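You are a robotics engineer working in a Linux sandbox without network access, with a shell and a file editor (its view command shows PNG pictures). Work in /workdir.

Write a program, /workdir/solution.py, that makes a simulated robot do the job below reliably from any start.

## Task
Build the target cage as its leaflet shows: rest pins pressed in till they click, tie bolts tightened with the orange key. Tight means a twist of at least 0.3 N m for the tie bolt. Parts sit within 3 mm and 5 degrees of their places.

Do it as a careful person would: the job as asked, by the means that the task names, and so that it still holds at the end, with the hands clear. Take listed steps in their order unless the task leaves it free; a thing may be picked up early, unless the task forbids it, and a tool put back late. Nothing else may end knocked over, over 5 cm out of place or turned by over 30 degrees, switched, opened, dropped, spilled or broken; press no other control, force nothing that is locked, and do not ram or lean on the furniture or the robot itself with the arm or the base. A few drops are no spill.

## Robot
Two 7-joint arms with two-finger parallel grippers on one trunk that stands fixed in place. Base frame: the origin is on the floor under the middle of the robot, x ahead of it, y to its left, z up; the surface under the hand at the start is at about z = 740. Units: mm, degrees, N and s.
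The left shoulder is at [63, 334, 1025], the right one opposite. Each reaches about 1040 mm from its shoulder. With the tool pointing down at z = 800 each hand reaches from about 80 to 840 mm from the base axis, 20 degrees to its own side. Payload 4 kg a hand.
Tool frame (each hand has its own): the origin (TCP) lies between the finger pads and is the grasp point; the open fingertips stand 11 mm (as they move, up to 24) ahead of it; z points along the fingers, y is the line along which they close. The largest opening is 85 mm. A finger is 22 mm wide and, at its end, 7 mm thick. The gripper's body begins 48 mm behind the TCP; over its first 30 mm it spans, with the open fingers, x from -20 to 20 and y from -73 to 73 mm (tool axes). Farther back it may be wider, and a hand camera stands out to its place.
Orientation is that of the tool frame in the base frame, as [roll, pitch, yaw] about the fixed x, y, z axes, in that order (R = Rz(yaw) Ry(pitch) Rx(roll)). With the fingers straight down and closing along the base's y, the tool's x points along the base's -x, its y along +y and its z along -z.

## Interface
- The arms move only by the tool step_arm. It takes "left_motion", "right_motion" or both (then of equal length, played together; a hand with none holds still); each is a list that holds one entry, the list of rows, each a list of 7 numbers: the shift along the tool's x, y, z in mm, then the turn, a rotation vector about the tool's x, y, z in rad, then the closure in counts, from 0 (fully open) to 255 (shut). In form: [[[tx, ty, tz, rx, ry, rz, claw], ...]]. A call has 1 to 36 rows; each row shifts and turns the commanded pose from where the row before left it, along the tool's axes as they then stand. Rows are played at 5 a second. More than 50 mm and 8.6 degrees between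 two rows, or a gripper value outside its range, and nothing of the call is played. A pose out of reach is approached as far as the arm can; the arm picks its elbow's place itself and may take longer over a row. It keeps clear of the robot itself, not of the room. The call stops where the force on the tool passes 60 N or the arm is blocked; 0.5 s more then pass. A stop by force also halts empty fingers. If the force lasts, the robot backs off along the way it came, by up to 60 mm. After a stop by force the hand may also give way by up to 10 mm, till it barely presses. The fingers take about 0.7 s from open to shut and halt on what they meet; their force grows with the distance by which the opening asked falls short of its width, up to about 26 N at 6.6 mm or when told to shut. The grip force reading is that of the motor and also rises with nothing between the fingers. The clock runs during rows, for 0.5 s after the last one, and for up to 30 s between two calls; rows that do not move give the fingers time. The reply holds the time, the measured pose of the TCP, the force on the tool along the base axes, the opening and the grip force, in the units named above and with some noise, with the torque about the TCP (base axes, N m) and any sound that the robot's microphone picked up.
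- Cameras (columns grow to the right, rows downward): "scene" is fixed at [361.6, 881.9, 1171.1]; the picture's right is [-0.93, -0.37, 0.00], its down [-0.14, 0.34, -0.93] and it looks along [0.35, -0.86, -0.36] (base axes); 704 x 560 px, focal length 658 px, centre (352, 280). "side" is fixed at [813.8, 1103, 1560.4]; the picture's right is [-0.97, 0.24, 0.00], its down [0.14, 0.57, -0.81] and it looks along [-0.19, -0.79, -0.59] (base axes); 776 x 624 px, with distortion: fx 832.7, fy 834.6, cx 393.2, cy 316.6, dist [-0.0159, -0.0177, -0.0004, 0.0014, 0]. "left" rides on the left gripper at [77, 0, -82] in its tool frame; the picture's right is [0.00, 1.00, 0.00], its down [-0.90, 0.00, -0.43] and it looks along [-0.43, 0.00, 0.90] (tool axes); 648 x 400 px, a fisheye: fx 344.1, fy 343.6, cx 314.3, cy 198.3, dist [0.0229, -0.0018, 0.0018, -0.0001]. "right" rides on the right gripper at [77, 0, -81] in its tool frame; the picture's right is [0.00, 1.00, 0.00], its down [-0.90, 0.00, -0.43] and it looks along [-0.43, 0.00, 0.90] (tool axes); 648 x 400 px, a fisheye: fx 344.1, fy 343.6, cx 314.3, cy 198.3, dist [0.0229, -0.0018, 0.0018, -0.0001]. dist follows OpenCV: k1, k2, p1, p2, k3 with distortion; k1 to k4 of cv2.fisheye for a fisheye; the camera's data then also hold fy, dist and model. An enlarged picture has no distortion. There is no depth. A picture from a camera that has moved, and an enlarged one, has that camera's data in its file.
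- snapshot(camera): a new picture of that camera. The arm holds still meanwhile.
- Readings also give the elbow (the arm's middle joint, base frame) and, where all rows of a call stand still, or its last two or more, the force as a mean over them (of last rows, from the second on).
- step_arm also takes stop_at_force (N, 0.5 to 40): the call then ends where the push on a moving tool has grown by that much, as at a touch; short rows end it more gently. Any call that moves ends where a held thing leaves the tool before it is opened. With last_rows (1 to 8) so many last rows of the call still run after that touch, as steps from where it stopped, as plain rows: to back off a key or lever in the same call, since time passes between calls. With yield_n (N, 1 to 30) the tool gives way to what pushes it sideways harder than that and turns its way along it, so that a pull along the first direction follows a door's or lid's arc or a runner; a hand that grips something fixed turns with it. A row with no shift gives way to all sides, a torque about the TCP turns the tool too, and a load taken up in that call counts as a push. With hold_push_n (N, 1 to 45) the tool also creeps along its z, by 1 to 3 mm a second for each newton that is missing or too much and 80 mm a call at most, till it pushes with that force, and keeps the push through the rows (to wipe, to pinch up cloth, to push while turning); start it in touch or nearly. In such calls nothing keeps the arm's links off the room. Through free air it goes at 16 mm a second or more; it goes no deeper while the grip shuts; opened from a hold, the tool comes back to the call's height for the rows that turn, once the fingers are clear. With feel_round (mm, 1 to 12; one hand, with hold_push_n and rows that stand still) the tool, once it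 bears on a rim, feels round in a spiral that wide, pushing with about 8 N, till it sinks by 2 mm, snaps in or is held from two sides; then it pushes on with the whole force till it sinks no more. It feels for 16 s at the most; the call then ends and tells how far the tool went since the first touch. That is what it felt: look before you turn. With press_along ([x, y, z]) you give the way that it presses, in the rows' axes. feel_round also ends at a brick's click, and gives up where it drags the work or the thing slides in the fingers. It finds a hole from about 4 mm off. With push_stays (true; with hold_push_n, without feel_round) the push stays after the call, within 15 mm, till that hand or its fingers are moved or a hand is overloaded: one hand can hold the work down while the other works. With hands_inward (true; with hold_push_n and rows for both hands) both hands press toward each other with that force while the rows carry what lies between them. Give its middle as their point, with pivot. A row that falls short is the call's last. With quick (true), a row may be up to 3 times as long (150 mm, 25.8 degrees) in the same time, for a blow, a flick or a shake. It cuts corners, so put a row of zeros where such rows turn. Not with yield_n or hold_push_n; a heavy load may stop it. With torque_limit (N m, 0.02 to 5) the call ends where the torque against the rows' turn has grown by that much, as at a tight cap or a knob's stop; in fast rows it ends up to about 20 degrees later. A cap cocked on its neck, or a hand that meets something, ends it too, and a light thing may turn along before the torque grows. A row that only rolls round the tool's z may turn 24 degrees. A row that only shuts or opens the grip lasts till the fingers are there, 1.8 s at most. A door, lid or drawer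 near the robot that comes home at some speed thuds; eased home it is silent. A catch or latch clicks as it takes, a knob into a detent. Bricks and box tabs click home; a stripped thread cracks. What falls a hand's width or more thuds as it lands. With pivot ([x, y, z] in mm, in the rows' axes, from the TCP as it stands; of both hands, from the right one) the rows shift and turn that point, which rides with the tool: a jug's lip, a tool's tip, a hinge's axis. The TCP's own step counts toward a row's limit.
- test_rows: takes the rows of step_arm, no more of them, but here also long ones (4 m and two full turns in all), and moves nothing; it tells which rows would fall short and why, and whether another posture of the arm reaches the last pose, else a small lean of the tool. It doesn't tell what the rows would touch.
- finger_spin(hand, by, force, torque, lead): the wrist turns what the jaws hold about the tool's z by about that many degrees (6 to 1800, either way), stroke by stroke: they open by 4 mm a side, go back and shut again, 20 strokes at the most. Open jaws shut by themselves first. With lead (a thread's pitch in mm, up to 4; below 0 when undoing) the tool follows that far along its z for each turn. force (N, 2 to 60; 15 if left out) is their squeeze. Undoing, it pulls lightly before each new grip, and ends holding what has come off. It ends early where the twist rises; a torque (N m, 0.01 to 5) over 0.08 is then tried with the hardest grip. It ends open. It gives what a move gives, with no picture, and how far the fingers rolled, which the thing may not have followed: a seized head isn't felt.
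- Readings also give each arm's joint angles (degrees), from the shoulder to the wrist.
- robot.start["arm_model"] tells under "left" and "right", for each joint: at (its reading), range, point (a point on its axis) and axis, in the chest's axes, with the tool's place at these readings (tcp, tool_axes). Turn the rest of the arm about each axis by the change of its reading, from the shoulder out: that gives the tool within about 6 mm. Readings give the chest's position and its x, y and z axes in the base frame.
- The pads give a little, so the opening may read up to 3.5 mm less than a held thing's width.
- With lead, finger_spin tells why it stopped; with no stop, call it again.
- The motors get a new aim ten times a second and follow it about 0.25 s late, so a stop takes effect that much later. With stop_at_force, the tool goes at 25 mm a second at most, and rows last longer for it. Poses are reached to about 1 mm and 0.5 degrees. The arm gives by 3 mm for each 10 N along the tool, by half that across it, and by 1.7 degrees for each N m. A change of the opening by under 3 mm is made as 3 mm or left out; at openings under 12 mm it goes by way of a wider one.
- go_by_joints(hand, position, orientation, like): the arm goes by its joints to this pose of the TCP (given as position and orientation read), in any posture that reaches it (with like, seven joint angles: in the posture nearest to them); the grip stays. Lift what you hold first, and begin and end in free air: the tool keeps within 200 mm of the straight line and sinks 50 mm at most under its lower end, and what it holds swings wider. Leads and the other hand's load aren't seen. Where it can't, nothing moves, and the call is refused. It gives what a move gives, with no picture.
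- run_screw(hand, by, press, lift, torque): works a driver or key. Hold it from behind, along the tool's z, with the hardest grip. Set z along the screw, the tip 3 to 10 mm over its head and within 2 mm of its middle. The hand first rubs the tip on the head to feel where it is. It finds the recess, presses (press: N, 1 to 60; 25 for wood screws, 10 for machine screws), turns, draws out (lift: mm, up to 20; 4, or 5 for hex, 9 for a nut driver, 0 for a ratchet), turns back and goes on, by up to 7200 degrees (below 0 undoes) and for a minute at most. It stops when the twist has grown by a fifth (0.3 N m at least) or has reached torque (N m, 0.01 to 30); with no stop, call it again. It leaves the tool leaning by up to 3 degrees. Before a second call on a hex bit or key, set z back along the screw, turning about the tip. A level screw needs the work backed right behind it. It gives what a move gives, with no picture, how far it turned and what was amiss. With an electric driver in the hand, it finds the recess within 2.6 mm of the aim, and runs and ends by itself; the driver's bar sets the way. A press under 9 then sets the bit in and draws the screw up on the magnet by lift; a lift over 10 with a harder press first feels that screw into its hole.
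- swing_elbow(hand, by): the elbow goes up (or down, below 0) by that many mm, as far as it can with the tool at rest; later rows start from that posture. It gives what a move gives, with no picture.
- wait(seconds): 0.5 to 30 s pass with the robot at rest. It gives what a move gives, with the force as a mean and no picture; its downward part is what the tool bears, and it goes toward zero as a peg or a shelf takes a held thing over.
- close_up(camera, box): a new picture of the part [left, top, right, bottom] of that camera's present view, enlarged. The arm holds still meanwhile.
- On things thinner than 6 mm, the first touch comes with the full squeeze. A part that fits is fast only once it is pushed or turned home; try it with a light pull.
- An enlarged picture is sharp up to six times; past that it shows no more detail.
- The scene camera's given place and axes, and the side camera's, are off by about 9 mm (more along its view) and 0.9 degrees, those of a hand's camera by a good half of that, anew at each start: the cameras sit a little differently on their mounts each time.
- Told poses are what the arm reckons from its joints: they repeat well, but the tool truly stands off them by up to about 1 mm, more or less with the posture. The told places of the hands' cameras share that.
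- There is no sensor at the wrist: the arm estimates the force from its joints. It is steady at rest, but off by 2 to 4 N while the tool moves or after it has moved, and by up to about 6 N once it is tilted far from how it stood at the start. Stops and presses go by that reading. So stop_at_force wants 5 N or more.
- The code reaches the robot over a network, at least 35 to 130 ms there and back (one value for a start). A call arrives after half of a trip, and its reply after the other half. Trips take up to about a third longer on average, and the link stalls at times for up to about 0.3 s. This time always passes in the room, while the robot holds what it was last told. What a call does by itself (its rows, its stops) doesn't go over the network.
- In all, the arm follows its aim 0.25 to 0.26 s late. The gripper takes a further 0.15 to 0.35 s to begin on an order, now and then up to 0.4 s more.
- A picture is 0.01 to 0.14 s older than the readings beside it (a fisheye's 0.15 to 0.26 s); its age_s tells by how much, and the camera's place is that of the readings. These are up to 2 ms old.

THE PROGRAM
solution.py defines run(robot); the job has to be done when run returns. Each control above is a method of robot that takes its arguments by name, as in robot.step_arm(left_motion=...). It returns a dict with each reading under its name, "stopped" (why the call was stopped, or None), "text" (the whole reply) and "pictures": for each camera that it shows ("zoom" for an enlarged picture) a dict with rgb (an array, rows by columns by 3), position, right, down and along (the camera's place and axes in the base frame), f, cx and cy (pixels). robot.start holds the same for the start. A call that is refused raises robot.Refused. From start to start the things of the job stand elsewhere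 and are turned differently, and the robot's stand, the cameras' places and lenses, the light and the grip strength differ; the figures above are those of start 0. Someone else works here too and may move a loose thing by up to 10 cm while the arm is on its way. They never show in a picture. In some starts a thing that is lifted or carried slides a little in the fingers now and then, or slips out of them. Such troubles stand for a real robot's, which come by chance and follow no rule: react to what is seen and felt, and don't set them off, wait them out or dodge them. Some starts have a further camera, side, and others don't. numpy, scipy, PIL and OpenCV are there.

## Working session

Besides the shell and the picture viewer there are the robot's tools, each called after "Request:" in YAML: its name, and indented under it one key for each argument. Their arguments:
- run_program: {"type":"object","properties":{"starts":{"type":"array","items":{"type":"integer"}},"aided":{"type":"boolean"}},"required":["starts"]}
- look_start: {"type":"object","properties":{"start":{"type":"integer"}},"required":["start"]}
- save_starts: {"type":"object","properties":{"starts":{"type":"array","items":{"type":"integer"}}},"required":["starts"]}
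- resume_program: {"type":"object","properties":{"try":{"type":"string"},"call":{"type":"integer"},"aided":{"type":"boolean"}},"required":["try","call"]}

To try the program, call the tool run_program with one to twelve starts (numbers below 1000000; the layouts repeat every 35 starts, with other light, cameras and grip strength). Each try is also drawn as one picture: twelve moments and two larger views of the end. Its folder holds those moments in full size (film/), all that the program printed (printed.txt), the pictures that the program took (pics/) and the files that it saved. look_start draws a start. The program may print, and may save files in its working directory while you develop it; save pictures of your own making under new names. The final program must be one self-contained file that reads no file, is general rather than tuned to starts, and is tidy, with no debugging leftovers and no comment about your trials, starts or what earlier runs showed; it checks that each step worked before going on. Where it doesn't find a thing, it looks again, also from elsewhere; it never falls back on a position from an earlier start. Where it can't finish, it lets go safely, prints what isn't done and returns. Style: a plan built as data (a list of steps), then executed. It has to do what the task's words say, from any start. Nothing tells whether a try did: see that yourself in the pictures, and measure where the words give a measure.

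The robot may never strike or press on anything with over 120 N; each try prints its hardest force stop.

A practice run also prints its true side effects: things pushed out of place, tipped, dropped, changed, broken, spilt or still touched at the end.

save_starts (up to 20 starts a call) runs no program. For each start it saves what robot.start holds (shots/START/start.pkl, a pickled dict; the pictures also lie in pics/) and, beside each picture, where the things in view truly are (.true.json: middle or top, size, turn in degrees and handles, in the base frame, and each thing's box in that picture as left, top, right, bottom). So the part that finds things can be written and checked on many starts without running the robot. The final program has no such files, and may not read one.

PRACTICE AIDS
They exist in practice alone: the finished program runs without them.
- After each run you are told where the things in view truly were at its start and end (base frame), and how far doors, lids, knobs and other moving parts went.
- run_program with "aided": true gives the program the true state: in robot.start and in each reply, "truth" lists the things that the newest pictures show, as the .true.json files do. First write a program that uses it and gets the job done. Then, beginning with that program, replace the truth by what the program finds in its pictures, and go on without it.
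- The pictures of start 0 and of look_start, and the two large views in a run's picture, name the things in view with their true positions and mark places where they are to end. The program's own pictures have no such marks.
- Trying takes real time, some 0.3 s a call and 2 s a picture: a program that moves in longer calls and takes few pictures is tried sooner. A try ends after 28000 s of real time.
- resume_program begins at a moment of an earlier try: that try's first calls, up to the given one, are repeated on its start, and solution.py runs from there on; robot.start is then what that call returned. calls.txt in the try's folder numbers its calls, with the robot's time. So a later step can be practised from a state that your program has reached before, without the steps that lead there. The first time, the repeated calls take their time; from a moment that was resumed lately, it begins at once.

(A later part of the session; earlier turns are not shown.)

```bash
cd /workdir; cat src/a_geometry.py src/b_shapes.py src/c_vision.py
```

```text
"""Builds the target cage: rest pins, two storeys of posts and bars, tie bolts.

All lengths are mm and all angles degrees, unless a name says otherwise. Poses are 4 x 4 matrices in the base frame.
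"""
import contextlib
import functools
import heapq
import itertools
from dataclasses import dataclass, field

import cv2
import numpy as np
from scipy.spatial import ConvexHull
from scipy.spatial.transform import Rotation

UP = np.array([0.0, 0.0, 1.0])


class Trouble(Exception):
    """A step did not work out."""


# ---------------------------------------------------------------- geometry

def unit(v):
    v = np.asarray(v, float)
    return v / np.maximum(np.linalg.norm(v, axis=-1, keepdims=True), 1e-12)


def wrap(angle, period=360.0):
    return (angle + period / 2) % period - period / 2


def azimuth(v):
    v = np.asarray(v)
    return np.degrees(np.arctan2(v[..., 1], v[..., 0]))


def level(angle):
    """The level unit vector with this azimuth."""
    a = np.radians(angle)
    return np.stack([np.cos(a), np.sin(a), np.zeros_like(a)], -1)


def pose(position=(0, 0, 0), axes=None):
    T = np.eye(4)
    T[:3, 3] = position
    if axes is not None:
        T[:3, :3] = axes
    return T


def turn(axis, angle):
    return pose(axes=Rotation.from_euler(axis, angle, degrees=True).as_matrix())


def upright(position, yaw=0.0):
    return pose(position) @ turn("z", yaw)


def inverse(T):
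    return pose(-T[:3, :3].T @ T[:3, 3], T[:3, :3].T)


def carry(T, points):
    return np.asarray(points, float) @ T[:3, :3].T + T[:3, 3]


def shifted(T, by):
    return pose(by) @ T


def raised(T, by):
    return shifted(T, UP * by)


def twisted(T, twist):
    """T shifted by twist[:3] and turned about its own origin by the rotation vector twist[3:] (base axes, rad)."""
    return pose(T[:3, 3] + twist[:3], Rotation.from_rotvec(twist[3:]).as_matrix() @ T[:3, :3])


def twist_between(A, B):
    return np.r_[B[:3, 3] - A[:3, 3], Rotation.from_matrix(B[:3, :3] @ A[:3, :3].T).as_rotvec()]


def distance(A, B):
    return float(np.linalg.norm(A[:3, 3] - B[:3, 3]))


def angle_between(a, b):
    return np.degrees(np.arccos(np.clip(np.sum(unit(a) * unit(b), -1), -1, 1)))


def lean(T):
    return float(angle_between(T[:3, 2], UP))


def off_plumb(T):
    return min(lean(T), 180 - lean(T))


def yaw_of(T):
    return float(azimuth(T[:3, 0]))


def aligned(T, direction):
    """T turned the shortest way about its origin so that its z points along direction."""
    axis = np.cross(T[:3, 2], unit(direction))
    return twisted(T, np.r_[0, 0, 0, unit(axis) * np.radians(angle_between(T[:3, 2], direction))])


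def tool_pose(position, heading, tilt=0.0, roll=0.0):
    """Fingers down with the camera toward heading; tilt leans the wrist away from the camera's side."""
    axes = Rotation.from_euler("ZYX", [heading, -tilt, roll], degrees=True).as_matrix() * [1, -1, -1]
    return pose(position, axes)


def tool_angles(T):
    heading, pitch, roll = Rotation.from_matrix(T[:3, :3] * [1, -1, -1]).as_euler("ZYX", degrees=True)
    return np.array([heading, -pitch, roll])


# ---------------------------------------------------------------- shapes of the things

GREY, WARM = 0, 1
DARK, LIGHT, EITHER = 1, -1, 0


def circle(radius, sides=24):
    return radius * level(np.arange(sides) * 360.0 / sides)[:, :2]


def rectangle(half_x, half_y, corner=0.0):
    if not corner:
        return np.array([(half_x, half_y), (-half_x, half_y), (-half_x, -half_y), (half_x, -half_y)], float)
    centres = rectangle(half_x - corner, half_y - corner)
    return np.vstack([c + corner * level(90.0 * k + np.linspace(0, 90, 4))[:, :2] for k, c in enumerate(centres)])


class Shape:
    """Convex solids (they hide things and stand in the way) and the edges that a picture may show of them.

    An edge has a channel (GREY or WARM) and a tone: whether the thing is DARK or LIGHT in it beside what surrounds it.
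    """

    def __init__(self, spacing=1.5):
        self.spacing, self.solids, self.rings, self.rows = spacing, [], [], []

    def edge(self, a, b, face_1, face_2, outward, channel, tone, outline_only, group):
        count = max(1, round(np.linalg.norm(b - a) / self.spacing))
        for s in (np.arange(count) + 0.5) / count:
            self.rows.append(np.r_[a + s * (b - a), unit(b - a), face_1, face_2, outward, channel, tone, outline_only, group])

    def loft(self, sections, tone=None, channel=GREY, rims=(), centre=(0, 0), group=0):
        """A solid through the sections (z, outline); rims lists those whose edge shows even inside the outline."""
        rings = [np.c_[outline + centre, np.full(len(outline), z)] for z, outline in sections]
        self.solids.append(np.unique(np.round(ConvexHull(np.vstack(rings)).equations, 5), axis=0))
        self.rings.append(np.array(rings))
        if tone is None:
            return self
        sides = len(rings[0])
        faces = [np.tile(-UP, (sides, 1))]
        faces += [unit(np.cross(np.roll(a, -1, 0) - a, b - a)) for a, b in zip(rings, rings[1:])]
        faces += [np.tile(UP, (sides, 1))]
        for i, ring in enumerate(rings):
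            for k in range(sides):
                a, b = faces[i][k], faces[i + 1][k]
                self.edge(ring[k], ring[(k + 1) % sides], a, b, unit(a + b), channel, tone, i not in rims, group + 1 + i)
                if i + 1 < len(rings):
                    a, b = faces[i + 1][k - 1], faces[i + 1][k]
                    self.edge(ring[k], rings[i + 1][k], a, b, unit(a + b), channel, tone, True, group)
        return self

    def lathe(self, profile, tone=None, channel=GREY, rims=(), group=0):
        return self.loft([(z, circle(r)) for z, r in profile], tone, channel, rims, group=group)

    def block(self, half_x, half_y, low, high, centre=(0, 0)):
        return self.loft([(low, rectangle(half_x, half_y)), (high, rectangle(half_x, half_y))], centre=centre)

    def mark(self, centre, normal, outline, tone, channel=GREY, group=0):
        """A flat figure on a face: a hole, a dot, a stripe."""
        ring = carry(aligned(pose(centre), normal) if normal[2] > -0.99 else pose(centre) @ turn("x", 180),
                     np.c_[outline, np.zeros(len(outline))])
        for a, b in zip(ring, np.roll(ring, -1, 0)):
            self.edge(a, b, normal, normal, unit(np.cross(b - a, normal)), channel, tone, False, group)
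        return self

    def done(self):
        rows = np.array(self.rows).reshape(-1, 19)
        self.point, self.tangent, self.face_1, self.face_2, self.outward = (rows[:, k:k + 3] for k in range(0, 15, 3))
        self.channel, self.tone, self.outline_only, self.group = rows[:, 15:].T.astype(int)
        self.corners = [rings.reshape(-1, 3) for rings in self.rings]
        self.hull = np.vstack(self.corners)
        self.middles = np.array([corners.mean(0) for corners in self.corners])
        self.radii = np.array([np.linalg.norm(c - middle, axis=1).max() for c, middle in zip(self.corners, self.middles)])
        return self

    def add(self, other, T):
        """Takes in a finished shape at this pose."""
        for planes, rings in zip(other.solids, other.rings):
            self.solids.append(planes @ inverse(T))
            self.rings.append(carry(T, rings))
        vectors = [v @ T[:3, :3].T for v in (other.tangent, other.face_1, other.face_2, other.outward)]
        self.rows.extend(np.column_stack([carry(T, other.point), *vectors, other.channel, other.tone, other.outline_only,
                                          other.group]))
        return self

    @functools.lru_cache(None)
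    def skin(self, spacing):
        """Points all over the solids' surfaces, their corners among them."""
        points = []
        for rings in self.rings:
            rings = np.array([np.broadcast_to(rings[0].mean(0), rings[0].shape), *rings,
                              np.broadcast_to(rings[-1].mean(0), rings[0].shape)])
            for a, b in zip(rings, rings[1:]):
                for ring in np.linspace(a, b, 2 + int(np.linalg.norm(b - a, axis=1).max() / spacing)):
                    for p, q in zip(ring, np.roll(ring, -1, 0)):
                        points.append(np.linspace(p, q, 1 + int(np.linalg.norm(q - p) / spacing), endpoint=False))
        points = np.vstack(points)
        return np.vstack([self.hull, points[np.unique(np.round(points / spacing), axis=0, return_index=True)[1]]])


MARKS = 90
PLATE_THICKNESS, STAND_THICKNESS, RACK_THICKNESS = 14.0, 12.0, 30.0
CORNER_HOLES = [(-80.0, -36.0), (80.0, -36.0), (80.0, 36.0), (-80.0, 36.0)]
PIN_HOLES = [(-34.0, -12.0), (34.0, -12.0), (0.0, 16.0)]
STAND_HOLES = [(x, y) for x in (-87.0, -29.0, 29.0, 87.0) for y in (-29.0, 29.0)]
RACK_PINS = [(-70.0, -44.0), (-70.0, 0.0), (-70.0, 44.0)]
RACK_BOLTS = [(x, y) for x in (80.0, 140.0) for y in (-32.0, 32.0)]
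RACK_DEPTH = 26.0
POST_BODY, SPIGOT, BAR_HEIGHT = 45.0, 7.0, 16.0
PIN_BODY, PIN_STEM = 33.0, 10.0
BOLT_HEAD, BOLT_WASHER, BOLT_LENGTH = 8.0, 9.8, 141.0
KEY_LENGTH = 85.5
DOT = 3.15
DRAWING = pose((0, 0, 2)) @ turn("x", 60) @ pose((101, 50.3, 0))
DRAWN_PINS = carry(DRAWING, [(0.62 * x, 0.62 * y, 0) for x, y in PIN_HOLES])


def plate_shape():
    """Origin in the middle of the top face, as with the stand."""
    shape = Shape().loft([(-PLATE_THICKNESS, rectangle(100, 55, 8)), (0, rectangle(100, 55, 8))])
    for hole in CORNER_HOLES:
        shape.mark((*hole, 0), UP, circle(7.5, 32), DARK, group=MARKS)
    for hole in PIN_HOLES:
        shape.mark((*hole, 0), UP, circle(4.42), DARK, group=MARKS)
    return shape.mark((0, -49, 0.1), UP, rectangle(50, 2.95), LIGHT, WARM).done()


def stand_shape():
    shape = Shape(3.0).loft([(-STAND_THICKNESS, rectangle(111, 52, 6)), (0, rectangle(111, 52, 6))])
    for hole in STAND_HOLES:
        shape.mark((*hole, 0), UP, circle(8.0), DARK, group=MARKS)
    return shape.done()


def rack_shape():
    """Origin on the top face, at the key's hole."""
    outline = rectangle(125, 60, 6) + (35, 0)
    shape = Shape(4.0).loft([(-RACK_THICKNESS, outline), (0, outline)], EITHER, rims=(1,))
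    for hole, radius in [((0, 0), 4.1), *((h, 4.9) for h in RACK_PINS), *((h, 4.75) for h in RACK_BOLTS)]:
        shape.mark((*hole, 0), UP, circle(radius, 16), DARK, group=MARKS)
    return shape.done()


def leaflet_shape():
    """Origin on the table under the middle of the lower edge, y toward the back; known by its view from above."""
    shape = Shape(3.0).loft([(0, rectangle(212, 80) + (0, 79.5)), (266, rectangle(212, 4) + (0, 157))])
    shape.mark(DRAWING[:3, 3], DRAWING[:3, 2], rectangle(62, 34, 5), DARK)
    shape.mark(DRAWING[:3, 3], DRAWING[:3, 2], rectangle(42, 15), LIGHT)
    for dot in DRAWN_PINS:
        shape.mark(dot, DRAWING[:3, 2], circle(4.7), LIGHT, WARM, MARKS)
    return shape.done()


def post_shape():
    """Origin in the middle, z along the post, x through a corner of the hexagon."""
    shoulder, end = POST_BODY / 2, POST_BODY / 2 + SPIGOT
    shape = Shape().loft([(0.4 - shoulder, circle(12.69, 6)), (shoulder - 0.4, circle(12.69, 6))], DARK)
    shape.lathe([(shoulder - 0.4, 7.0), (end - 1.1, 7.0), (end, 5.9)], EITHER, group=10)
    shape.lathe([(-end, 5.9), (1.1 - end, 7.0), (0.4 - shoulder, 7.0)], EITHER, group=20)
    for k in range(6):
        normal = level(30.0 + 60 * k)
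        shape.mark(normal * 11.2 - UP * 10 * (-1) ** k, normal, circle(DOT, 16), LIGHT, group=MARKS)
    for side in (1, -1):
        shape.mark(UP * side * end, UP * side, circle(4.7), DARK, group=MARKS + 1)
    return shape.done()


def bar_shape(half_span, dots):
    """Origin in the middle, x along the bar, z along its holes."""
    outline, half = rectangle(half_span + 13, 12, 3), BAR_HEIGHT / 2
    shape = Shape(2.0).loft([(-half, outline), (half, outline)], DARK)
    for x in dots:
        for normal, depth in ((UP, half + 0.3), (level(90.0), 12.2), (level(-90.0), 12.2)):
            shape.mark((x, 0, 0) + normal * depth, normal, circle(DOT, 16), LIGHT, group=MARKS)
    for x, side in itertools.product((-half_span, half_span), (1, -1)):
        shape.mark((x, 0, side * half), UP * side, circle(7.75), EITHER, group=30)
    return shape.done()


def pin_shape():
    """Origin on top of the red cap."""
    shape = Shape(1.0).lathe([(-PIN_BODY, 6.9), (-11, 6.9)], EITHER)
    shape.lathe([(-11, 7.25), (-3.5, 7.25), (-1, 6.0), (0, 3.5)], LIGHT, WARM, rims=(0,), group=MARKS)
    return shape.lathe([(-PIN_BODY - PIN_STEM, 3.0), (1 - PIN_BODY - PIN_STEM, 4.0), (-PIN_BODY, 4.0)], EITHER, group=10).done()


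def bolt_shape():
    """Origin on top of the head."""
    shape = Shape().lathe([(-BOLT_LENGTH, 3.2), (0.8 - BOLT_LENGTH, 3.85), (-BOLT_WASHER, 3.85)], DARK)
    shape.lathe([(-BOLT_WASHER, 10.45), (-BOLT_HEAD, 10.45)], DARK, group=MARKS)
    shape.lathe([(-BOLT_HEAD, 6.5), (-0.5, 6.5), (0, 6.0)], EITHER, group=20)
    return shape.mark((0, 0, 0), UP, circle(3.65), DARK, group=30).done()


def key_shape():
    """Origin in the middle of the handle, x along it."""
    wide, narrow = rectangle(29.8, 7.85, 5), rectangle(27.05, 5.1, 2.3)
    shape = Shape().loft([(-10.5, narrow), (-7.2, wide), (7.2, wide), (10.5, narrow)], LIGHT, WARM, group=MARKS)
    return shape.lathe([(-KEY_LENGTH, 3.25), (-10.5, 3.25)], EITHER).done()


def finger_tip(opening):
    """How far the fingertips stand ahead of the TCP."""
    return np.sqrt(57.15 ** 2 - (opening / 2 - 4.7) ** 2) - 32.7


@functools.lru_cache(None)
def hand_shape(opening, closed=None):
    """The hand up to the wrist, in the tool frame; with closed, all that the fingers sweep between the two openings."""
    inner = opening if closed is None else closed
    y, shut, tip, back = opening / 2, inner / 2, finger_tip(inner), finger_tip(opening)
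    shape = Shape()
    for side in (1, -1):
        def strip(half_x, low, high):
            return rectangle(half_x, (high - low) / 2) + (0, side * (high + low) / 2)
        shape.loft([(back - 38, strip(11, shut, y + 7)), (tip, strip(11, shut, y + 7))])
        shape.loft([(back - 38, strip(9, y + 7, y + 14)), (tip - 5, strip(9, y + 7, y + 14))])
        shape.loft([(-66, strip(20, 8, 64 + y / 4)), (back - 43, strip(15, shut - 1, y + 32)),
                    (back - 35, strip(14, shut, y + 14))])
    shape.loft([(-108, rectangle(36, 62)), (-70, rectangle(21, 66 + y / 5)), (-48, rectangle(20, 20))])
    shape.loft([(-330, circle(47, 12)), (-105, circle(45, 12))])
    shape.block(24, 24, -120, -78, (79, 0)).block(13, 22, -140, -92, (-51, 0)).block(26, 47, -185, -138, (66, 0))
    return shape.done()
# ---------------------------------------------------------------- pictures, and fitting shapes to them

def told_pose(picture):
    u, _, v = np.linalg.svd(np.array([picture["right"], picture["down"], picture["along"]]).T)
    return pose(picture["position"], u @ v)


class View:
    """A picture, the pose of its camera (axes: right, down, along) and the (shape, pose) pairs that block its sight."""

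    def __init__(self, picture, camera=None, screens=()):
        self.pose = told_pose(picture) if camera is None else camera
< truncated lines 358-405 >
...keepdims=True)
        for _ in range(5):
            angle = bent / np.polyval(np.r_[self.lens[::-1], 1], angle ** 2)
        return np.concatenate([unit(flat) * np.sin(angle), np.cos(angle)], -1) @ self.pose[:3, :3].T

    def on_level(self, pixels, z):
        rays = self.rays(pixels)
        return self.eye + rays * (z - self.eye[2]) / np.minimum(rays[..., 2:], -1e-3)

    def inside(self, pixels, margin=0.0):
        return np.all((pixels >= margin) & (pixels <= self.size - 1 - margin), -1)


def sample(image, pixels):
    pixels = np.asarray(pixels, np.float32)
    flat = pixels.reshape(-1, 2)
    padded = np.pad(flat, ((0, -len(flat) % 1024), (0, 0))).reshape(-1, 1024, 2)
    values = cv2.remap(image, padded, None, cv2.INTER_LINEAR, borderMode=cv2.BORDER_REPLICATE)
    return values.reshape(-1, *image.shape[2:])[:len(flat)].reshape(pixels.shape[:-1] + image.shape[2:])


def passes_near(shape, T, eye, points, margin):
    """For each solid and each point: whether the line of sight comes within margin of the ball around the solid."""
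    lengths, middles = np.linalg.norm(points - eye, axis=1), carry(T, shape.middles) - eye
    ahead = middles @ ((points - eye) / lengths[:, None]).T
    nearest = np.clip(ahead, 0, lengths)
    return np.sum(middles ** 2, 1)[:, None] - 2 * ahead * nearest + nearest ** 2 < (shape.radii[:, None] + margin) ** 2


def hidden(shape, T, eye, points, margin):
    """Which points the shape, grown by margin, hides from the eye; a solid that houses the eye hides nothing."""
    result = np.zeros(len(points), bool)
    start, steps = carry(inverse(T), eye), (points - eye) @ T[:3, :3]
    lengths = np.linalg.norm(steps, axis=1)
    for planes, near in zip(shape.solids, passes_near(shape, T, eye, points, 3)):
        near = np.flatnonzero(near & ~result)
        depth = margin - planes[:, 3] - planes[:, :3] @ start
        if len(near) and depth.min() < 0:
            rate = steps[near] @ planes[:, :3].T
            cut = depth / np.where(np.abs(rate) < 1e-9, 1e-9, rate)
            enter = np.where(rate < -1e-9, cut, 0).max(1)
            leave = np.where(rate < -1e-9, 1, cut).min(1)
            result[near] = enter < np.minimum(leave, 1 - max(margin, 0) * 3 / lengths[near])
    return result


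def visible_edges(shape, T, view, screens):
    """Indices of the shape's edge points that the view should show."""
    sight = unit(carry(inverse(T), view.eye) - shape.point)
    facing_1, facing_2 = np.sum(sight * shape.face_1, 1), np.sum(sight * shape.face_2, 1)
    shown = np.where(shape.outline_only, facing_1 * facing_2 < 0, np.maximum(facing_1, facing_2) > 0.25)
    index = np.flatnonzero(shown & (np.abs(np.sum(sight * shape.tangent, 1)) < 0.97))
    points = carry(T, shape.point[index])
    keep = view.inside(view.project(points), 4)
    index, points = index[keep], points[keep]
    covered = hidden(shape, T, view.eye, points, -0.12)
    for other, place in screens:
        covered |= hidden(other, place, view.eye, points, 0.5)
    return index[~covered]


INDEPENDENT_POINTS = 40


@dataclass
class Matches:
    """Edge points found in a picture: each has to lie in a plane through the camera."""
    index: np.ndarray
    normal: np.ndarray
    found: np.ndarray
    eye: np.ndarray
    pixel: float


def match_edges(shape, T, view, index, reach, rough=False):
    points = carry(T, shape.point[index])
    pixels = view.project(points)
    along = unit(view.project(points + 0.1 * shape.tangent[index] @ T[:3, :3].T) - pixels)
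    across = along[:, ::-1] * [1, -1]
    outward = view.project(points + 0.1 * shape.outward[index] @ T[:3, :3].T) - pixels
    across *= np.where(np.sum(across * outward, 1) < 0, -1, 1)[:, None]
    pixel = float(np.median(np.linalg.norm(points - view.eye, axis=1)) / view.focal[0])
    width = int(np.ceil(reach / pixel)) + 1
    offsets = np.arange(-width - 2, width + 3)
    grid = pixels[:, None, None] + offsets[:, None, None] * across[:, None, None] + \
        np.array([-1.0, 0, 1])[:, None] * along[:, None, None]
    warm = shape.channel[index][:, None] == WARM
    images = view.silhouettes if rough else view.channels
    profile = np.where(warm, *(sample(images[c], grid).mean(2) for c in (WARM, GREY)))
    slope = (profile[:, 2:] - profile[:, :-2]) / 2
    tone = shape.tone[index][:, None]
    slope = np.where(tone == EITHER, np.abs(slope), slope * tone)
    peak = slope[:, 1:-1]
    contrast = peak / np.where(warm, 150, profile[:, 2:-2] + 50)
    valid = (peak >= slope[:, :-2]) & (peak > slope[:, 2:]) & (contrast > 0.022)
    merit = valid * np.sqrt(np.clip(contrast, 0, 0.25)) * np.exp(-0.7 * (offsets[2:-2] / width) ** 2)
    best, rows = merit.argmax(1), np.arange(len(index))
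    before, at, after = (slope[rows, best + k] for k in range(3))
    offset = offsets[2:-2][best] + 0.5 * (before - after) / np.minimum(before - 2 * at + after, -1e-6)
    spot = pixels + across * np.clip(offset, -width - 1, width + 1)[:, None]
    normal = unit(np.cross(view.rays(spot), view.rays(spot + along)))
    normal *= np.sign(np.sum(normal * (view.rays(spot + across) - view.rays(spot)), 1))[:, None]
    return Matches(index, normal, merit[rows, best] > 0, view.eye, pixel)


def misfit(shape, T, matches):
    """The edge points' distances from their planes, and how these change with a twist of T."""
    points = carry(T, shape.point[matches.index])
    rates = np.c_[matches.normal, np.cross(points - T[:3, 3], matches.normal)]
    return np.sum(matches.normal * (points - matches.eye), 1), rates


@dataclass
class Fit:
    pose: np.ndarray
    support: float = 0.0
    mark_support: float = 0.0
    count: int = 0
    information: np.ndarray = field(default_factory=lambda: np.zeros((6, 6)))

    @property
    def merit(self):
        """From 0 to 1: how well the pictures bear the pose out."""
        return (2 * self.support + self.mark_support) / 3 * min(1.0, self.count / 40)


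def known_to(shifts, turns, axes=np.eye(3)):
    """The information matrix of a pose that is known to these mm along, and degrees about, the given axes."""
    frame = np.kron(np.eye(2), axes)
    return frame @ np.diag(1 / np.r_[shifts, np.radians(turns)] ** 2) @ frame.T


def spread(side, height, tilt, spin):
    return known_to((side, side, height), (tilt, tilt, spin))


def fit_shape(shape, guess, views, prior, reach, screens=(), start=None, rough=False):
    """Moves the shape from start (or guess) till its edges lie on the pictures' edges; prior ties it to guess.

    A rough fit heeds only the outline of what is dark or warm, and so finds its way from farther off.
    """
    T, result = guess if start is None else start, Fit(guess)
    finest = max(3.0 if rough else 0.3, 1.2 * np.mean([np.linalg.norm(v.eye - T[:3, 3]) / v.focal[0] for v in views]))
    rounds = max(1, int(np.ceil(np.log(max(reach / finest, 1)) / np.log(1.6))))
    outline = carry(T, shape.point[::max(1, len(shape.point) // 80)])
    blocking = [[body for body in [*screens, *view.screens] if passes_near(*body, view.eye, outline, 15).any()] for view in views]
    for width in np.r_[[reach] * (1 + rough), np.geomspace(max(reach, finest), finest, rounds + 1)]:
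        indices = [visible_edges(shape, T, view, bodies) for view, bodies in zip(views, blocking)]
        if rough:
            indices = [index[shape.outline_only[index] * shape.tone[index] != 0] for index in indices]
        found = [match_edges(shape, T, view, index, width, rough) for view, index in zip(views, indices) if len(index) > 5]
        if not found:
            return Fit(guess)
        for _ in range(3):
            errors, rates = (np.concatenate(a) for a in zip(*(misfit(shape, T, m) for m in found)))
            weights = np.concatenate([m.found * np.where(shape.tone[m.index] == EITHER, 0.4, 1.0) for m in found])
            weights = weights / (1 + (errors / (0.4 * width)) ** 2) ** 2 / max(width, finest) ** 2
            weights *= min(1.0, INDEPENDENT_POINTS * len(found) / len(weights))
            information = rates.T @ (rates * weights[:, None])
            pull = rates.T @ (errors * weights) + prior @ twist_between(guess, T)
            T = twisted(T, -np.linalg.solve(information + prior, pull))
        good = np.concatenate([m.found for m in found]) & (np.abs(errors) < finest)
        marks = np.concatenate([shape.group[m.index] >= MARKS for m in found])
        result = Fit(T, good.mean(), good[marks].mean() if marks.sum() > 8 else good.mean(), int(good.sum()), information)
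    return result


def fit_apart(shape, guess, views, prior, reach, screens):
    """As fit_shape, but view by view, since no two views agree to a hair; the results are then joined."""
    fits = [fit_shape(shape, guess, [view], prior, reach, screens) for view in views]
    doubt, information, pull = np.linalg.inv(spread(0.8, 0.8, 0.5, 0.5)), np.zeros((6, 6)), np.zeros(6)
    for fit in fits:
        trust = np.linalg.inv(np.eye(6) + fit.information @ doubt) * fit.merit ** 2
        information += trust @ fit.information
        pull += trust @ (fit.information + prior) @ twist_between(guess, fit.pose)
    shares = [fit.count / max(fit.support, 0.01) + 1e-6 for fit in fits]
    support, marks = np.average([(fit.support, fit.mark_support) for fit in fits], 0, shares)
    return Fit(twisted(guess, np.linalg.solve(information + prior, pull)), support, marks, sum(fit.count for fit in fits))


def seat_camera(sightings, mounting):
    """From (view, fit) pairs of one level thing, and the information on the camera's mounting that there is so far:

    the camera's true pose in its supposed frame, the new information, the thing's pose, and how ill each pair agrees.
    """
    thing = first = sightings[-1][1].pose
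    correction, prior = np.zeros(6), spread(30, 30, 0.3, 10)
    for _ in range(3):
        normal, discords = np.zeros((12, 12)), []
        normal[:6, :6], normal[6:, 6:] = prior, mounting
        pull = np.r_[prior @ twist_between(thing, aligned(first, UP)), -mounting @ correction]
        for view, fit in sightings:
            camera = view.pose @ twisted(np.eye(4), correction)
            seen = camera @ inverse(view.pose) @ fit.pose
            axes, lever, error = camera[:3, :3], seen[:3, 3] - camera[:3, 3], twist_between(thing, seen)
            rates = np.c_[np.eye(6), -np.block([[axes, np.cross(axes.T, lever).T], [np.zeros((3, 3)), axes]])]
            doubt = np.linalg.inv(fit.information + spread(50, 50, 9, 9)) + np.linalg.inv(spread(0.4, 0.4, 0.1, 0.1))
            normal += rates.T @ np.linalg.solve(doubt, rates)
            pull += rates.T @ np.linalg.solve(doubt, error)
            discords.append(np.sqrt(error @ np.linalg.solve(doubt, error)))
        step = np.linalg.solve(normal, pull)
        thing, correction = twisted(thing, step[:6]), correction + step[6:]
    return twisted(np.eye(4), correction), np.linalg.inv(np.linalg.inv(normal)[6:, 6:]), thing, discords


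class Chart:
    """The bench from above, put together from several views: what is dark or warm at each height."""

    def __init__(self, views, frame, halves, screens=(), cell=2.5):
        """It reaches by halves along the x and y of frame."""
        steps = np.meshgrid(*(np.arange(-half, half + 1, cell) for half in halves), [0.0])
        self.cell, self.yaw, self.grid = cell, yaw_of(frame), carry(frame, np.concatenate(steps, -1))[..., :2]
        self.views = [(view, view.open_pixels(screens)) for view in views]
        self.layers = {}

    def layer(self, channel, z):
        """The cue where nearly all the views that show a spot agree on it."""
        if (channel, z) not in self.layers:
            size = self.grid.shape[:2]
            points = np.dstack([self.grid, np.full(size, z)])[::4, ::4]
            spots = np.moveaxis(np.indices(size)[::-1], 0, -1).astype(np.float32) / 4
            total, weights = np.zeros((2, *size), np.float32)
            for view, mask in self.views:
                coarse = np.dstack([view.project(points), 1e5 / np.sum((points - view.eye) ** 2, -1)]).astype(np.float32)
                fine = cv2.remap(coarse, spots, None, cv2.INTER_LINEAR, borderMode=cv2.BORDER_REPLICATE)
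                cue, seen = (cv2.remap(image, fine[..., 0], fine[..., 1], cv2.INTER_LINEAR) for image in (view.cues[channel], mask))
                weight = seen * (1.3 - cue) * fine[..., 2]
                total, weights = total + weight * cue, weights + weight
            self.layers[channel, z] = total / np.maximum(weights, 1e-9)
        return self.layers[channel, z]

    def pattern(self, signs):
        """For level cuts through the (channel, shape, pose) signs: weights for a cue's mean inside less that just outside."""
        half = int(max(np.linalg.norm(carry(T, sign.hull)[:, :2], axis=1).max() for _, sign, T in signs) / self.cell) + 5
        spots = np.moveaxis(np.mgrid[-half:half + 1, -half:half + 1][::-1], 0, -1) * self.cell
        cuts = {}
        for channel, sign, T in signs:
            heights = carry(T, sign.hull)[:, 2]
            for z in np.linspace(heights.min(), heights.max(), 2 * int(np.clip(np.ptp(heights) / 14, 1, 3)) + 1)[1::2]:
                points = carry(inverse(T), np.dstack([spots, np.full(spots.shape[:2], z)]))
                inside = np.any([(points @ planes[:, :3].T + planes[:, 3]).max(-1) < 0 for planes in sign.solids], 0)
                cuts[channel, 2 * round(z / 2)] = inside | cuts.get((channel, 2 * round(z / 2)), False)
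        for (channel, z), inside in cuts.items():
            if inside.any():
                weights = inside / inside.sum()
                for axis, way in itertools.product((0, 1), (1, -1)):
                    beside = (np.roll(inside, 2 * way, axis) | np.roll(inside, 3 * way, axis)) & ~(inside | np.roll(inside, way, axis))
                    weights = weights - beside / beside.sum() / 4
                yield channel, z, weights.astype(np.float32)

    def peaks(self, signs, yaws, count):
        """The best (score, shift and turn on the bench) for signs that are given as they stand over the origin."""
        pattern = list(self.pattern(signs))
        best = np.full(self.grid.shape[:2], -1.0, np.float32)
        best_yaw = np.zeros_like(best)
        for yaw in yaws:
            score = 0
            for channel, z, weights in pattern:
                turning = cv2.getRotationMatrix2D((len(weights) // 2,) * 2, float(self.yaw - yaw), 1)
                score += cv2.filter2D(self.layer(channel, z), -1, cv2.warpAffine(weights, turning, weights.shape)) / len(pattern)
            best_yaw[score > best] = yaw
            best = np.maximum(best, score)
        found = []
        for _ in range(count):
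            row, column = np.unravel_index(best.argmax(), best.shape)
            found.append((float(best[row, column]), upright((*self.grid[row, column], 0), best_yaw[row, column])))
            cv2.circle(best, (int(column), int(row)), 6, -1.0, -1)
        return found
```

```bash
cd /workdir; cat src/d_arms.py src/e_bench.py src/f_routes.py
```

```text
# ---------------------------------------------------------------- arms

UPPER_ARM, FOREARM, HAND_LENGTH = 420.8, 314.4, 309.5
WIDE_OPEN, SHUT = 85, 0


def between(start, goal, step=45.0, swing=8.0, start_heading=None, goal_heading=None):
    """Evenly spaced tool poses that lead from start to goal."""
    a, b = tool_angles(start), tool_angles(goal)
    a[0] = a[0] if start_heading is None else start_heading
    b[0] = a[0] + wrap(b[0] - a[0]) if goal_heading is None else goal_heading
    count = max(1, int(np.ceil(max(distance(start, goal) / step, np.linalg.norm(b - a) / swing))))
    return [tool_pose(start[:3, 3] + s * (goal[:3, 3] - start[:3, 3]), *(a + s * (b - a)))
            for s in np.arange(1, count + 1) / count]


class Arm:
    """One arm with its gripper and camera. It keeps track of the commanded pose, from which the rows count."""

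    def __init__(self, robot, name):
        self.robot, self.name, self.reading = robot, name, robot.start
        self.side = 1 if name == "left" else -1
        chest = pose(robot.start["chest position"], np.array(robot.start["chest axes"]).T)
        self.shoulder = carry(chest, (63, 334 * self.side, 0))
        self.rest = tool_pose(carry(chest, (330, 480 * self.side, 55)), 30 * self.side)
        self.offset = np.zeros(3)
        self.aim, self.doubt, self.asked_opening = self.tool, 0.3, WIDE_OPEN
        self.fisheye = View(robot.start["pictures"][name])
        self.told_mount = inverse(self.tool) @ self.fisheye.pose
        self.mount, self.mounting = self.told_mount, spread(6, 6, 0.7, 0.7)     # the camera's pose, and its information
        self.heard = ""
        self.load, self.held = None, None       # the thing in the hand, and its pose in the tool frame

    @property
    def tool(self):
        axes = Rotation.from_euler("xyz", self.reading[self.name + "_orientation"], degrees=True).as_matrix()
        return pose(self.reading[self.name + "_position"] + self.offset, axes)

    @property
    def opening(self):
        return self.reading[self.name + "_grip_width"]

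    @property
    def force(self):
        return np.array(self.reading.get(self.name + "_mean force", self.reading[self.name + "_force"]))

    def holds(self):
        return self.load is not None and self.asked_opening == SHUT and self.opening > 3

    def heading(self, T, present=False):
        """The heading of T, counted so that a turn between two of them stays within the wrist's range."""
        middle = azimuth(T[:3, 3] - self.shoulder) - present * self.side * self.reading[self.name + "_joint angles"][6]
        return middle + wrap(tool_angles(T)[0] - middle)

    def strain(self, tools):
        """For each tool pose, 0 where the arm is at ease, more near its limits, infinite beyond them."""
        x, z = tools[..., :3, 0], tools[..., :3, 2]
        wrist = tools[..., :3, 3] - HAND_LENGTH * z
        reach, out = np.linalg.norm(wrist - self.shoulder, axis=-1), unit(wrist - self.shoulder)
        left = unit(np.cross(UP, out))
        drop = np.arccos(np.clip((FOREARM ** 2 + reach ** 2 - UPPER_ARM ** 2) / (2 * FOREARM * reach), -1, 1))[..., None]
        forearm = out * np.cos(drop) - np.cross(out, left) * np.sin(drop)
        top, bend = np.cross(forearm, left), angle_between(forearm, z)
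        x = x - (forearm + z) * (np.sum(x * forearm, -1) / np.maximum(1 + np.sum(forearm * z, -1), 0.01))[..., None]
        twist = np.degrees(np.arctan2(np.sum(x * left, -1), np.sum(x * top, -1)))
        swivel = wrap(np.degrees(np.arctan2(np.sum(z * left, -1), -np.sum(z * top, -1))), 180) * np.minimum(bend / 30, 1)
        used = np.stack([(reach - 600) / 118, (400 - reach) / 110, (bend - 80) / 33, (np.abs(twist) - 50) / 100,
                         (np.abs(twist + swivel) - 80) / 82, (300 - np.linalg.norm(wrist[..., :2], axis=-1)) / 80])
        return np.where(used.max(0) > 1, np.inf, np.sum(np.maximum(used, 0) ** 3, 0))

    def rows(self, start, poses):
        claw = 255.0 if self.asked_opening == SHUT else max(0.0, (WIDE_OPEN - self.asked_opening) / 0.334)
        steps = [inverse(a) @ b for a, b in zip([start, *poses], poses)]
        return [[*step[:3, 3], *Rotation.from_matrix(step[:3, :3]).as_rotvec(), claw] for step in steps]

    def can_follow(self, poses):
        keep = np.unique(np.linspace(0, len(poses) - 1, 36).round().astype(int))
        try:
            reply = self.robot.test_rows(**{self.name + "_motion": [self.rows(self.aim, [poses[k] for k in keep])]})
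        except self.robot.Refused:
            return False
        return "every row is in reach" in reply["text"]

    def take_reading(self, reply, doubt):
        """After a call that leaves the commanded pose near the measured one."""
        self.reading = reply
        self.aim, self.doubt = self.tool, doubt
        return reply

    def shift_frame(self, by):
        self.offset, self.aim = self.offset + by, shifted(self.aim, by)

    def play(self, poses, opening=None, **options):
        """Moves through the poses; True if nothing stopped it."""
        self.asked_opening = self.asked_opening if opening is None else opening
        for k in range(0, len(poses), 36):
            start, part = self.aim, poses[k:k + 36]
            self.reading = self.robot.step_arm(**{self.name + "_motion": [self.rows(start, part)]}, **options)
            stop = self.reading["stopped"]
            self.heard += str(self.reading.get("heard") or "")
            if stop and "on the row's line" in stop and "stop_at_force" in options:
                self.aim = min((twisted(a, s * twist_between(a, b)) for a, b in zip([start, *part], part) for s in
                                np.linspace(0, 1, 31)), key=lambda T: distance(T, self.tool))
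                self.doubt += 0.1
            elif stop:
                self.take_reading(self.reading, 0.3)
            if stop:
                return False
            self.aim = part[-1]
        return True

    def glide(self, poses, opening=None):
        """Moves through free air, stands still and squares the commanded pose with the measured one."""
        if not self.play([*poses, poses[-1], poses[-1]], opening):
            return False
        error = twist_between(self.aim, self.tool)
        if np.linalg.norm(error[:3]) > 2.5 or np.linalg.norm(error[3:]) > 0.02:
            self.take_reading(self.reading, 1.0)
            return False
        gain = self.doubt / (self.doubt + 1)
        self.aim, self.doubt = twisted(self.aim, gain * error), gain
        return True

    def creep(self, goal, force, step=2.0):
        """Straight down or up to the goal, till the tool meets this force; it allows for how the tool stands off its aim."""
        goal = twisted(goal, twist_between(self.tool, self.aim) * (1, 1, 0, 1, 1, 1))
        top = raised(goal, self.aim[2, 3] - goal[2, 3])
        return self.play([*between(self.aim, top), *between(top, goal, step)], stop_at_force=force)

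    def rise(self, by, step=30.0):
        return self.glide(between(self.aim, raised(self.aim, by), step))

    def grip(self, opening):
        self.play([self.aim], opening)
        return self.opening

    def look(self, points=None):
        """A picture as the hand stands: enlarged to the points, if there are any and they fit into one."""
        box = None
        if points is not None:
            self.fisheye.pose = self.tool @ self.mount
            pixels = np.clip(self.fisheye.project(points), 0, self.fisheye.size)
            half = max(np.ptp(pixels, axis=0).max() / 2 + 10, 70)
            if half < 270:
                halves = np.minimum(half, self.fisheye.size / 2)
                middle = np.clip((pixels.min(0) + pixels.max(0)) / 2, halves, self.fisheye.size - halves)
                box = [int(k) for k in (*(middle - halves), *(middle + halves))]
        if box is None:
            picture = self.robot.snapshot(camera=self.name)["pictures"][self.name]
        else:
            picture = self.robot.close_up(camera=self.name, box=box)["pictures"]["zoom"]
        tool = shifted(told_pose(picture) @ inverse(self.told_mount), self.offset)
        return View(picture, tool @ self.mount, [(hand_shape(round(self.opening)), tool)])

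    def swing_to(self, goal):
        """By the joints, in any posture."""
        orientation = Rotation.from_matrix(goal[:3, :3]).as_euler("xyz", degrees=True)
        try:
            self.take_reading(self.robot.go_by_joints(hand=self.name, position=list(goal[:3, 3] - self.offset),
                                                      orientation=list(orientation)), 1.0)
        except self.robot.Refused as refusal:
            raise Trouble(f"the {self.name} arm finds no way: {refusal}") from refusal


# ---------------------------------------------------------------- kinds of things

@dataclass(eq=False)
class Grip:
    """Where the pads go, the line along which they close, and the width there; in the thing's frame."""
    point: tuple
    across: np.ndarray
    width: float
    cost: float = 0.0
    leans: tuple = (0, 90)      # how far from plumb the thing's z may be
    headroom: float = None      # how far under the point the fingers may go, if the thing itself sets the limit


@dataclass(eq=False)
class Kind:
    name: str
    shape: Shape
    signs: list = ()            # (channel, shape): what stands out in a picture
    count: int = 1
    attitudes: list = (np.eye(4),)      # how it usually rests
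    odd_attitudes: list = ()    # how it may come to rest after a fall
    doubles: list = (np.eye(4),)        # poses in its own frame that have the same signs
    likenesses: list = (np.eye(4),)     # poses in its own frame that leave it as it is
    grips: list = ()
    holes: list = ()            # (kind, pose) of what it can hold

    def resting(self, attitude, z):
        """The pose with this attitude in which it bears on height z, its signs over the origin."""
        middle = carry(attitude, np.vstack([sign.hull for _, sign in self.signs])).mean(0)
        return shifted(attitude, (-middle[0], -middle[1], z - carry(attitude, self.shape.hull)[:, 2].min()))


def discs(centres, radius):
    shape = Shape()
    for centre in centres:
        shape.loft([(centre[2] - 1.5, circle(radius, 12)), (centre[2] + 1.5, circle(radius, 12))], centre=centre[:2])
    return shape.done()


def hole_signs(holes, radius):
    return [(GREY, discs([(x, y, 0) for x, y in holes], radius))]


def turns(axis, angles, about=(0, 0, 0)):
    return [pose(about) @ turn(axis, angle) @ inverse(pose(about)) for angle in angles]


def round_grips(z, width, **more):
    return [Grip((0, 0, z), level(angle), width, **more) for angle in np.arange(0.0, 180, 15)]


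def bar_kind(name, half_span, dots, offsets):
    shape = bar_shape(half_span, dots)
    return Kind(name, shape, [(GREY, shape)], 2,
                odd_attitudes=[*turns("x", [90]), *turns("y", (10, 25, 45, 65, 90))], doubles=turns("x", (0, 90, 180, 270)),
                likenesses=[spin @ flip for spin in turns("z", (0, 180)) for flip in turns("x", (0, 180))],
                grips=[Grip((x, 0, 1), across, width, abs(x) / 40) for x in offsets
                       for across, width in ((level(90.0), 24.0), (UP, BAR_HEIGHT))])


def post_kind():
    shape = post_shape()
    sides = [Grip((0, 0, z), level(angle), 22.0 if angle % 60 else 25.0, 0.0 if z else 0.3,
                  (0 if angle % 60 else 45, 90))
             for z in (10, 0, -10) for angle in np.arange(0.0, 180, 30)]
    return Kind("post", shape, [(GREY, shape)], 8, turns("x", (0, 90, 70)), turns("x", (50, 25)), turns("z", (0, 30, 60, 90)),
                [spin @ flip for spin in turns("z", (0, 120, 240)) for flip in turns("x", (0, 180))],
                sides + [Grip((0, 0, 0), UP, POST_BODY + 2 * SPIGOT, 1.0, (80, 90))])


def pin_kind():
    cap = Shape().lathe([(-11, 7.25), (0, 7.25)]).done()
    return Kind("rest pin", pin_shape(), [(WARM, cap)], 3, turns("y", [90]), turns("y", (60, 120, 0)),
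                turns("x", range(0, 360, 30), (0, 0, -5.5)), turns("z", range(0, 360, 15)), round_grips(-10, 14.5))


def bolt_kind():
    shape = bolt_shape()
    return Kind("tie bolt", shape, [(GREY, shape)], 4, turns("y", [90]), turns("y", (80, 70, 55, 40, 20)),
                turns("x", (0, 180), (0, 0, -BOLT_LENGTH / 2)), turns("z", range(0, 360, 15)),
                round_grips(-2, 13.0, leans=(0, 15), headroom=5.3) + round_grips(-35, 7.7, cost=1.0, leans=(8, 90)))


def key_kind():
    handle = Shape().block(29, 7.8, -10, 10).done()
    return Kind("key", key_shape(), [(WARM, handle)], 1, turns("x", [90]), [*turns("x", (60, 120)), *turns("y", (45, 90))],
                turns("x", range(0, 360, 30)), turns("z", (0, 180)),
                [Grip((0, 0, -8), level(90.0), 15.7, leans=(0, 20)), Grip((0, 0, 0), level(0.0), 59.6, 1.0, (20, 90))])


def leaflet_kind():
    drawing = Shape().add(Shape().block(62, 34, -8, 8).done(), DRAWING).done()
    return Kind("leaflet", leaflet_shape(), [(WARM, discs(DRAWN_PINS, 5.0)), (GREY, drawing)])


POST, PIN, BOLT, KEY, LEAFLET = post_kind(), pin_kind(), bolt_kind(), key_kind(), leaflet_kind()
LONG_BAR = bar_kind("long bar", 80, (-48, -16, 16, 48), (0, -20, 20, -40, 40))
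SHORT_BAR = bar_kind("short bar", 36, (-16, 16), (0, -15, 15, -30, 30))

STOREY = POST_BODY + BAR_HEIGHT
BOLT_TRAVEL = 3.7
PIN_SEATS = [pose((*hole, PIN_BODY)) for hole in PIN_HOLES]
LOWER_POST_SEATS, UPPER_POST_SEATS = ([pose((*hole, z + POST_BODY / 2)) for hole in CORNER_HOLES] for z in (0, STOREY))
LONG_BAR_SEATS = [pose((0, y, STOREY - BAR_HEIGHT / 2)) for y in (-36, 36)]
SHORT_BAR_SEATS = [upright((x, 0, 2 * STOREY - BAR_HEIGHT / 2), 90) for x in (-80, 80)]
BOLT_SEATS = [pose((*hole, 2 * STOREY + BOLT_WASHER + BOLT_TRAVEL)) for hole in CORNER_HOLES]
CAGE = [(PIN, PIN_SEATS), (POST, LOWER_POST_SEATS), (LONG_BAR, LONG_BAR_SEATS), (POST, UPPER_POST_SEATS),
        (SHORT_BAR, SHORT_BAR_SEATS), (BOLT, BOLT_SEATS)]

PLATE = Kind("plate", plate_shape(), hole_signs(CORNER_HOLES, 7.5) + hole_signs(PIN_HOLES, 4.5) +
             [(WARM, Shape().block(50, 3, -1.5, 1.5, (0, -49)).done())],
             holes=[(kind, seat) for kind, seats in CAGE for seat in seats])
STAND = Kind("post stand", stand_shape(), hole_signs(STAND_HOLES, 8.0),
             holes=[(POST, pose((*hole, POST_BODY / 2))) for hole in STAND_HOLES])
RACK = Kind("rack", rack_shape(), hole_signs([(0, 0), *RACK_PINS, *RACK_BOLTS], 4.5),
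            holes=[(KEY, upright((0, 0, KEY_LENGTH - RACK_DEPTH), 90)), *((PIN, pose((*h, PIN_BODY))) for h in RACK_PINS),
                   *((BOLT, pose((*h, BOLT_LENGTH - RACK_DEPTH))) for h in RACK_BOLTS)])
PARTS = (KEY, PIN, BOLT, LONG_BAR, SHORT_BAR, POST)
UNSEEN = Kind("room for what is not yet seen", Shape().block(500, 700, 0, 165).block(250, 700, 0, 300, (370, 0)).done())


# ---------------------------------------------------------------- what is known of the bench

@dataclass(eq=False)
class Thing:
    """Its pose counts from the thing that it sits in, if there is one."""
    kind: Kind
    local: np.ndarray
    holder: "Thing" = None
    seated: bool = False        # seen from close by to be home in the cage
    tight: bool = False

    @property
    def pose(self):
        return self.local if self.holder is None else self.holder.pose @ self.local

    @pose.setter
    def pose(self, T):
        self.local = T if self.holder is None else inverse(self.holder.pose) @ T

    @property
    def body(self):
        return self.kind.shape, self.pose


class Relief:
    """The height of the bench at each spot, with the things on it widened by each of three margins."""
    CELL, LOW, SIZE, MARGINS = 1.5, np.array([-150.0, -1050.0]), (900, 1400), (2.0, 5.0, 12.0)

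    def __init__(self, table, things):
        self.tops = np.full((len(self.MARGINS), *self.SIZE), table, np.float32)
        for thing in things:
            (row, column), patch = self.patch(thing.kind.shape, thing.pose.round(3).tobytes())
            window = self.tops[:, row:row + patch.shape[1], column:column + patch.shape[2]]
            np.maximum(window, patch[:, :window.shape[1], :window.shape[2]], out=window)

    @classmethod
    def cells(cls, points):
        return np.clip((points[..., :2] - cls.LOW) / cls.CELL + 0.5, 0, np.array(cls.SIZE) - 1).astype(int)

    @classmethod
    @functools.lru_cache(200)
    def patch(cls, shape, pose_bytes):
        T = np.frombuffer(pose_bytes).reshape(4, 4)
        hull = carry(T, shape.hull)
        low, high = cls.cells(hull.min(0) - 15), cls.cells(hull.max(0) + 15) + 1
        spots = cls.LOW + cls.CELL * np.moveaxis(np.mgrid[low[0]:high[0], low[1]:high[1]], 0, -1)
        top = np.zeros(high - low, np.float32)
        for planes in shape.solids:
            planes = planes @ inverse(T)
            rise = np.where(np.abs(planes[:, 2]) < 1e-6, 1e-6, planes[:, 2])
            heights = -(spots @ planes[:, :2].T + planes[:, 3]) / rise
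            roof, floor = heights[..., rise > 0].min(-1), heights[..., rise < 0].max(-1)
            top = np.maximum(top, np.where(roof > floor, roof, 0).astype(np.float32))
        sizes = [2 * round(margin / cls.CELL) + 1 for margin in cls.MARGINS]
        return low, np.array([cv2.dilate(top, cv2.getStructuringElement(cv2.MORPH_ELLIPSE, (k, k))) for k in sizes])

    def height(self, points, grade):
        cells = self.cells(np.asarray(points))
        return self.tops[grade, cells[..., 0], cells[..., 1]]

    def gap(self, points, grade):
        """How far the points could sink."""
        return np.min(points[..., 2] - self.height(points, grade), -1)

    def room(self, points):
        """How many of the margins the points keep."""
        return sum(self.gap(points, grade) > 0.8 for grade in range(len(self.MARGINS)))


TABLE_GUESS = 740.0


class Bench:
    def __init__(self):
        self.things, self.table = [], TABLE_GUESS
        self.ground = []        # outlines that are known to lie on the table

    def all(self, kind):
        return [thing for thing in self.things if thing.kind is kind]

    def the(self, kind):
        return next(iter(self.all(kind)), None)

    def parts(self):
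        return [thing for thing in self.things if thing.kind.grips]

    def loose(self):
        return [thing for thing in self.parts() if thing.holder is not self.the(PLATE)]

    def cage(self):
        return [thing for thing in self.parts() if thing.holder is self.the(PLATE)]

    def contents(self, holder, without=()):
        return [(thing.kind, thing.local) for thing in self.things if thing.holder is holder and thing not in without]

    def occupant(self, holder, local):
        return next((thing for thing in self.things if thing.holder is holder and distance(thing.local, local) < 6), None)

    def missing(self, kind):
        return kind.count - len(self.all(kind))

    def family(self, holder):
        return [thing for thing in self.things if holder is not None and holder in (thing, thing.holder)]

    def add(self, kind, local, holder=None):
        self.things.append(Thing(kind, local, holder))
        return self.things[-1]

    def relief(self, without=(), more=()):
        return Relief(self.table, [thing for thing in self.things if thing not in without] + list(more))

    def screens(self, without=()):
        return [thing.body for thing in self.things if thing not in without]

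# ---------------------------------------------------------------- ways through the air

HEADROOM = 18.0


def hand_points(opening, closed=None):
    return hand_shape(round(opening), closed and round(closed)).skin(7.0)


def place_points(tools, points):
    tools = np.asarray(tools)
    return points @ np.swapaxes(tools[..., :3, :3], -1, -2) + tools[..., None, :3, 3]


def roof_over(heights):
    """The lowest arch, without dips, that lies over all the heights."""
    steps = np.arange(len(heights))
    corners = [0]
    while corners[-1] < len(heights) - 1:
        k = corners[-1]
        corners.append(k + 1 + int(np.argmax((heights[k + 1:] - heights[k]) / (steps[k + 1:] - k))))
    return np.interp(steps, corners, heights[corners])


def thinned(poses, step=45.0, swing=8.2):
    """As few of the poses as the length of a row allows; the first one is where the tool stands."""
    kept = [poses[0]]
    for here, following in zip(poses[1:], poses[2:]):
        twist = twist_between(kept[-1], following)
        if np.linalg.norm(twist[:3]) > step or np.degrees(np.linalg.norm(twist[3:])) > swing:
            kept.append(here)
    return kept[1:] + [poses[-1]]


def route(arm, start, goal, relief, points, floor=0.0):
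    """(cost, poses): straight up, over everything with no point under floor, and straight down; None if there is none."""
    first, last = arm.heading(start, present=start is arm.aim), arm.heading(goal)
    half_way = tool_pose((start[:3, 3] + goal[:3, 3]) / 2, (first + last) / 2, (tool_angles(start)[1] + tool_angles(goal)[1]) / 2)
    inward = level(azimuth(arm.shoulder - half_way[:3, 3]))
    best = None
    for pull in (0, 70, 150, 250):
        via = shifted(half_way, inward * pull)
        legs = np.array([start, *between(start, via, 11, 2, first, (first + last) / 2),
                         *between(via, goal, 11, 2, (first + last) / 2, last)])
        swept = place_points(legs, points)
        lifted = floor - swept[..., 2].min(-1)
        for grade, extra in ((2, 0.0), (1, 1.5), (0, 5.0)):
            arch = legs.copy()
            arch[:, 2, 3] = roof_over(legs[:, 2, 3] + np.maximum(np.maximum(HEADROOM - relief.gap(swept, grade), lifted), 0))
            arch = [T for a, b in zip(arch, arch[1:]) for T in between(a, b, 22, 4)]
            top = raised(start, max(0.0, arch[0][2, 3] - start[2, 3]))
            up, down = between(start, top, 40), between(arch[-1], goal, 40)
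            length = sum(distance(a, b) for a, b in zip([start, *up, *arch, *down], [*up, *arch, *down]))
            strains = arm.strain(np.array([start, *arch, *down]))
            cost = length / 300 + extra + strains[min(np.isfinite(strains).argmax() + 1, len(arch)):].max()
            if np.isfinite(cost) and (best is None or cost < best[0]):
                pause = [top] * (distance(start, top) > 5), [arch[-1]] * 2 * (distance(arch[-1], goal) > 5)
                best = cost, (up + pause[0]) * bool(pause[0]) + thinned([top, *arch]) + pause[1] + down
        if best and best[0] < distance(start, goal) / 300 + 2:
            break
    return best


def vantages(arm, point, turns, tilts, span, relief, screens=()):
    """Tool poses, best first, from which the hand's camera sees the point from about span away."""
    outward, options, costs = azimuth(point - arm.shoulder), [], []
    for (i, by), (j, tilt), side, up, far in itertools.product(enumerate(turns), enumerate(tilts), (0, -15, 15, -30, 30),
                                                               (8, -4, 20), (1.0, 1.2, 1.45)):
        axes = tool_pose((0, 0, 0), outward + by, tilt)
        camera = axes @ arm.mount
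        sight = camera[:3, :3] @ unit([np.tan(np.radians(side)), -np.tan(np.radians(up)), 1])
        options.append(shifted(axes, point - span * far * sight - camera[:3, 3]))
        costs.append(0.15 * (i + j) + (side / 35) ** 2 + ((up - 8) / 25) ** 2 + 2 * (far - 1))
    costs = costs + arm.strain(np.array(options))
    for k in np.argsort(costs)[:np.isfinite(costs).sum()]:
        eye = (options[k] @ arm.mount)[:3, 3]
        if relief.gap(carry(options[k], hand_points(arm.asked_opening)), 2) > HEADROOM and \
                not any(hidden(shape, T, eye, point[None], 3.0)[0] for shape, T in screens):
            yield options[k]
```

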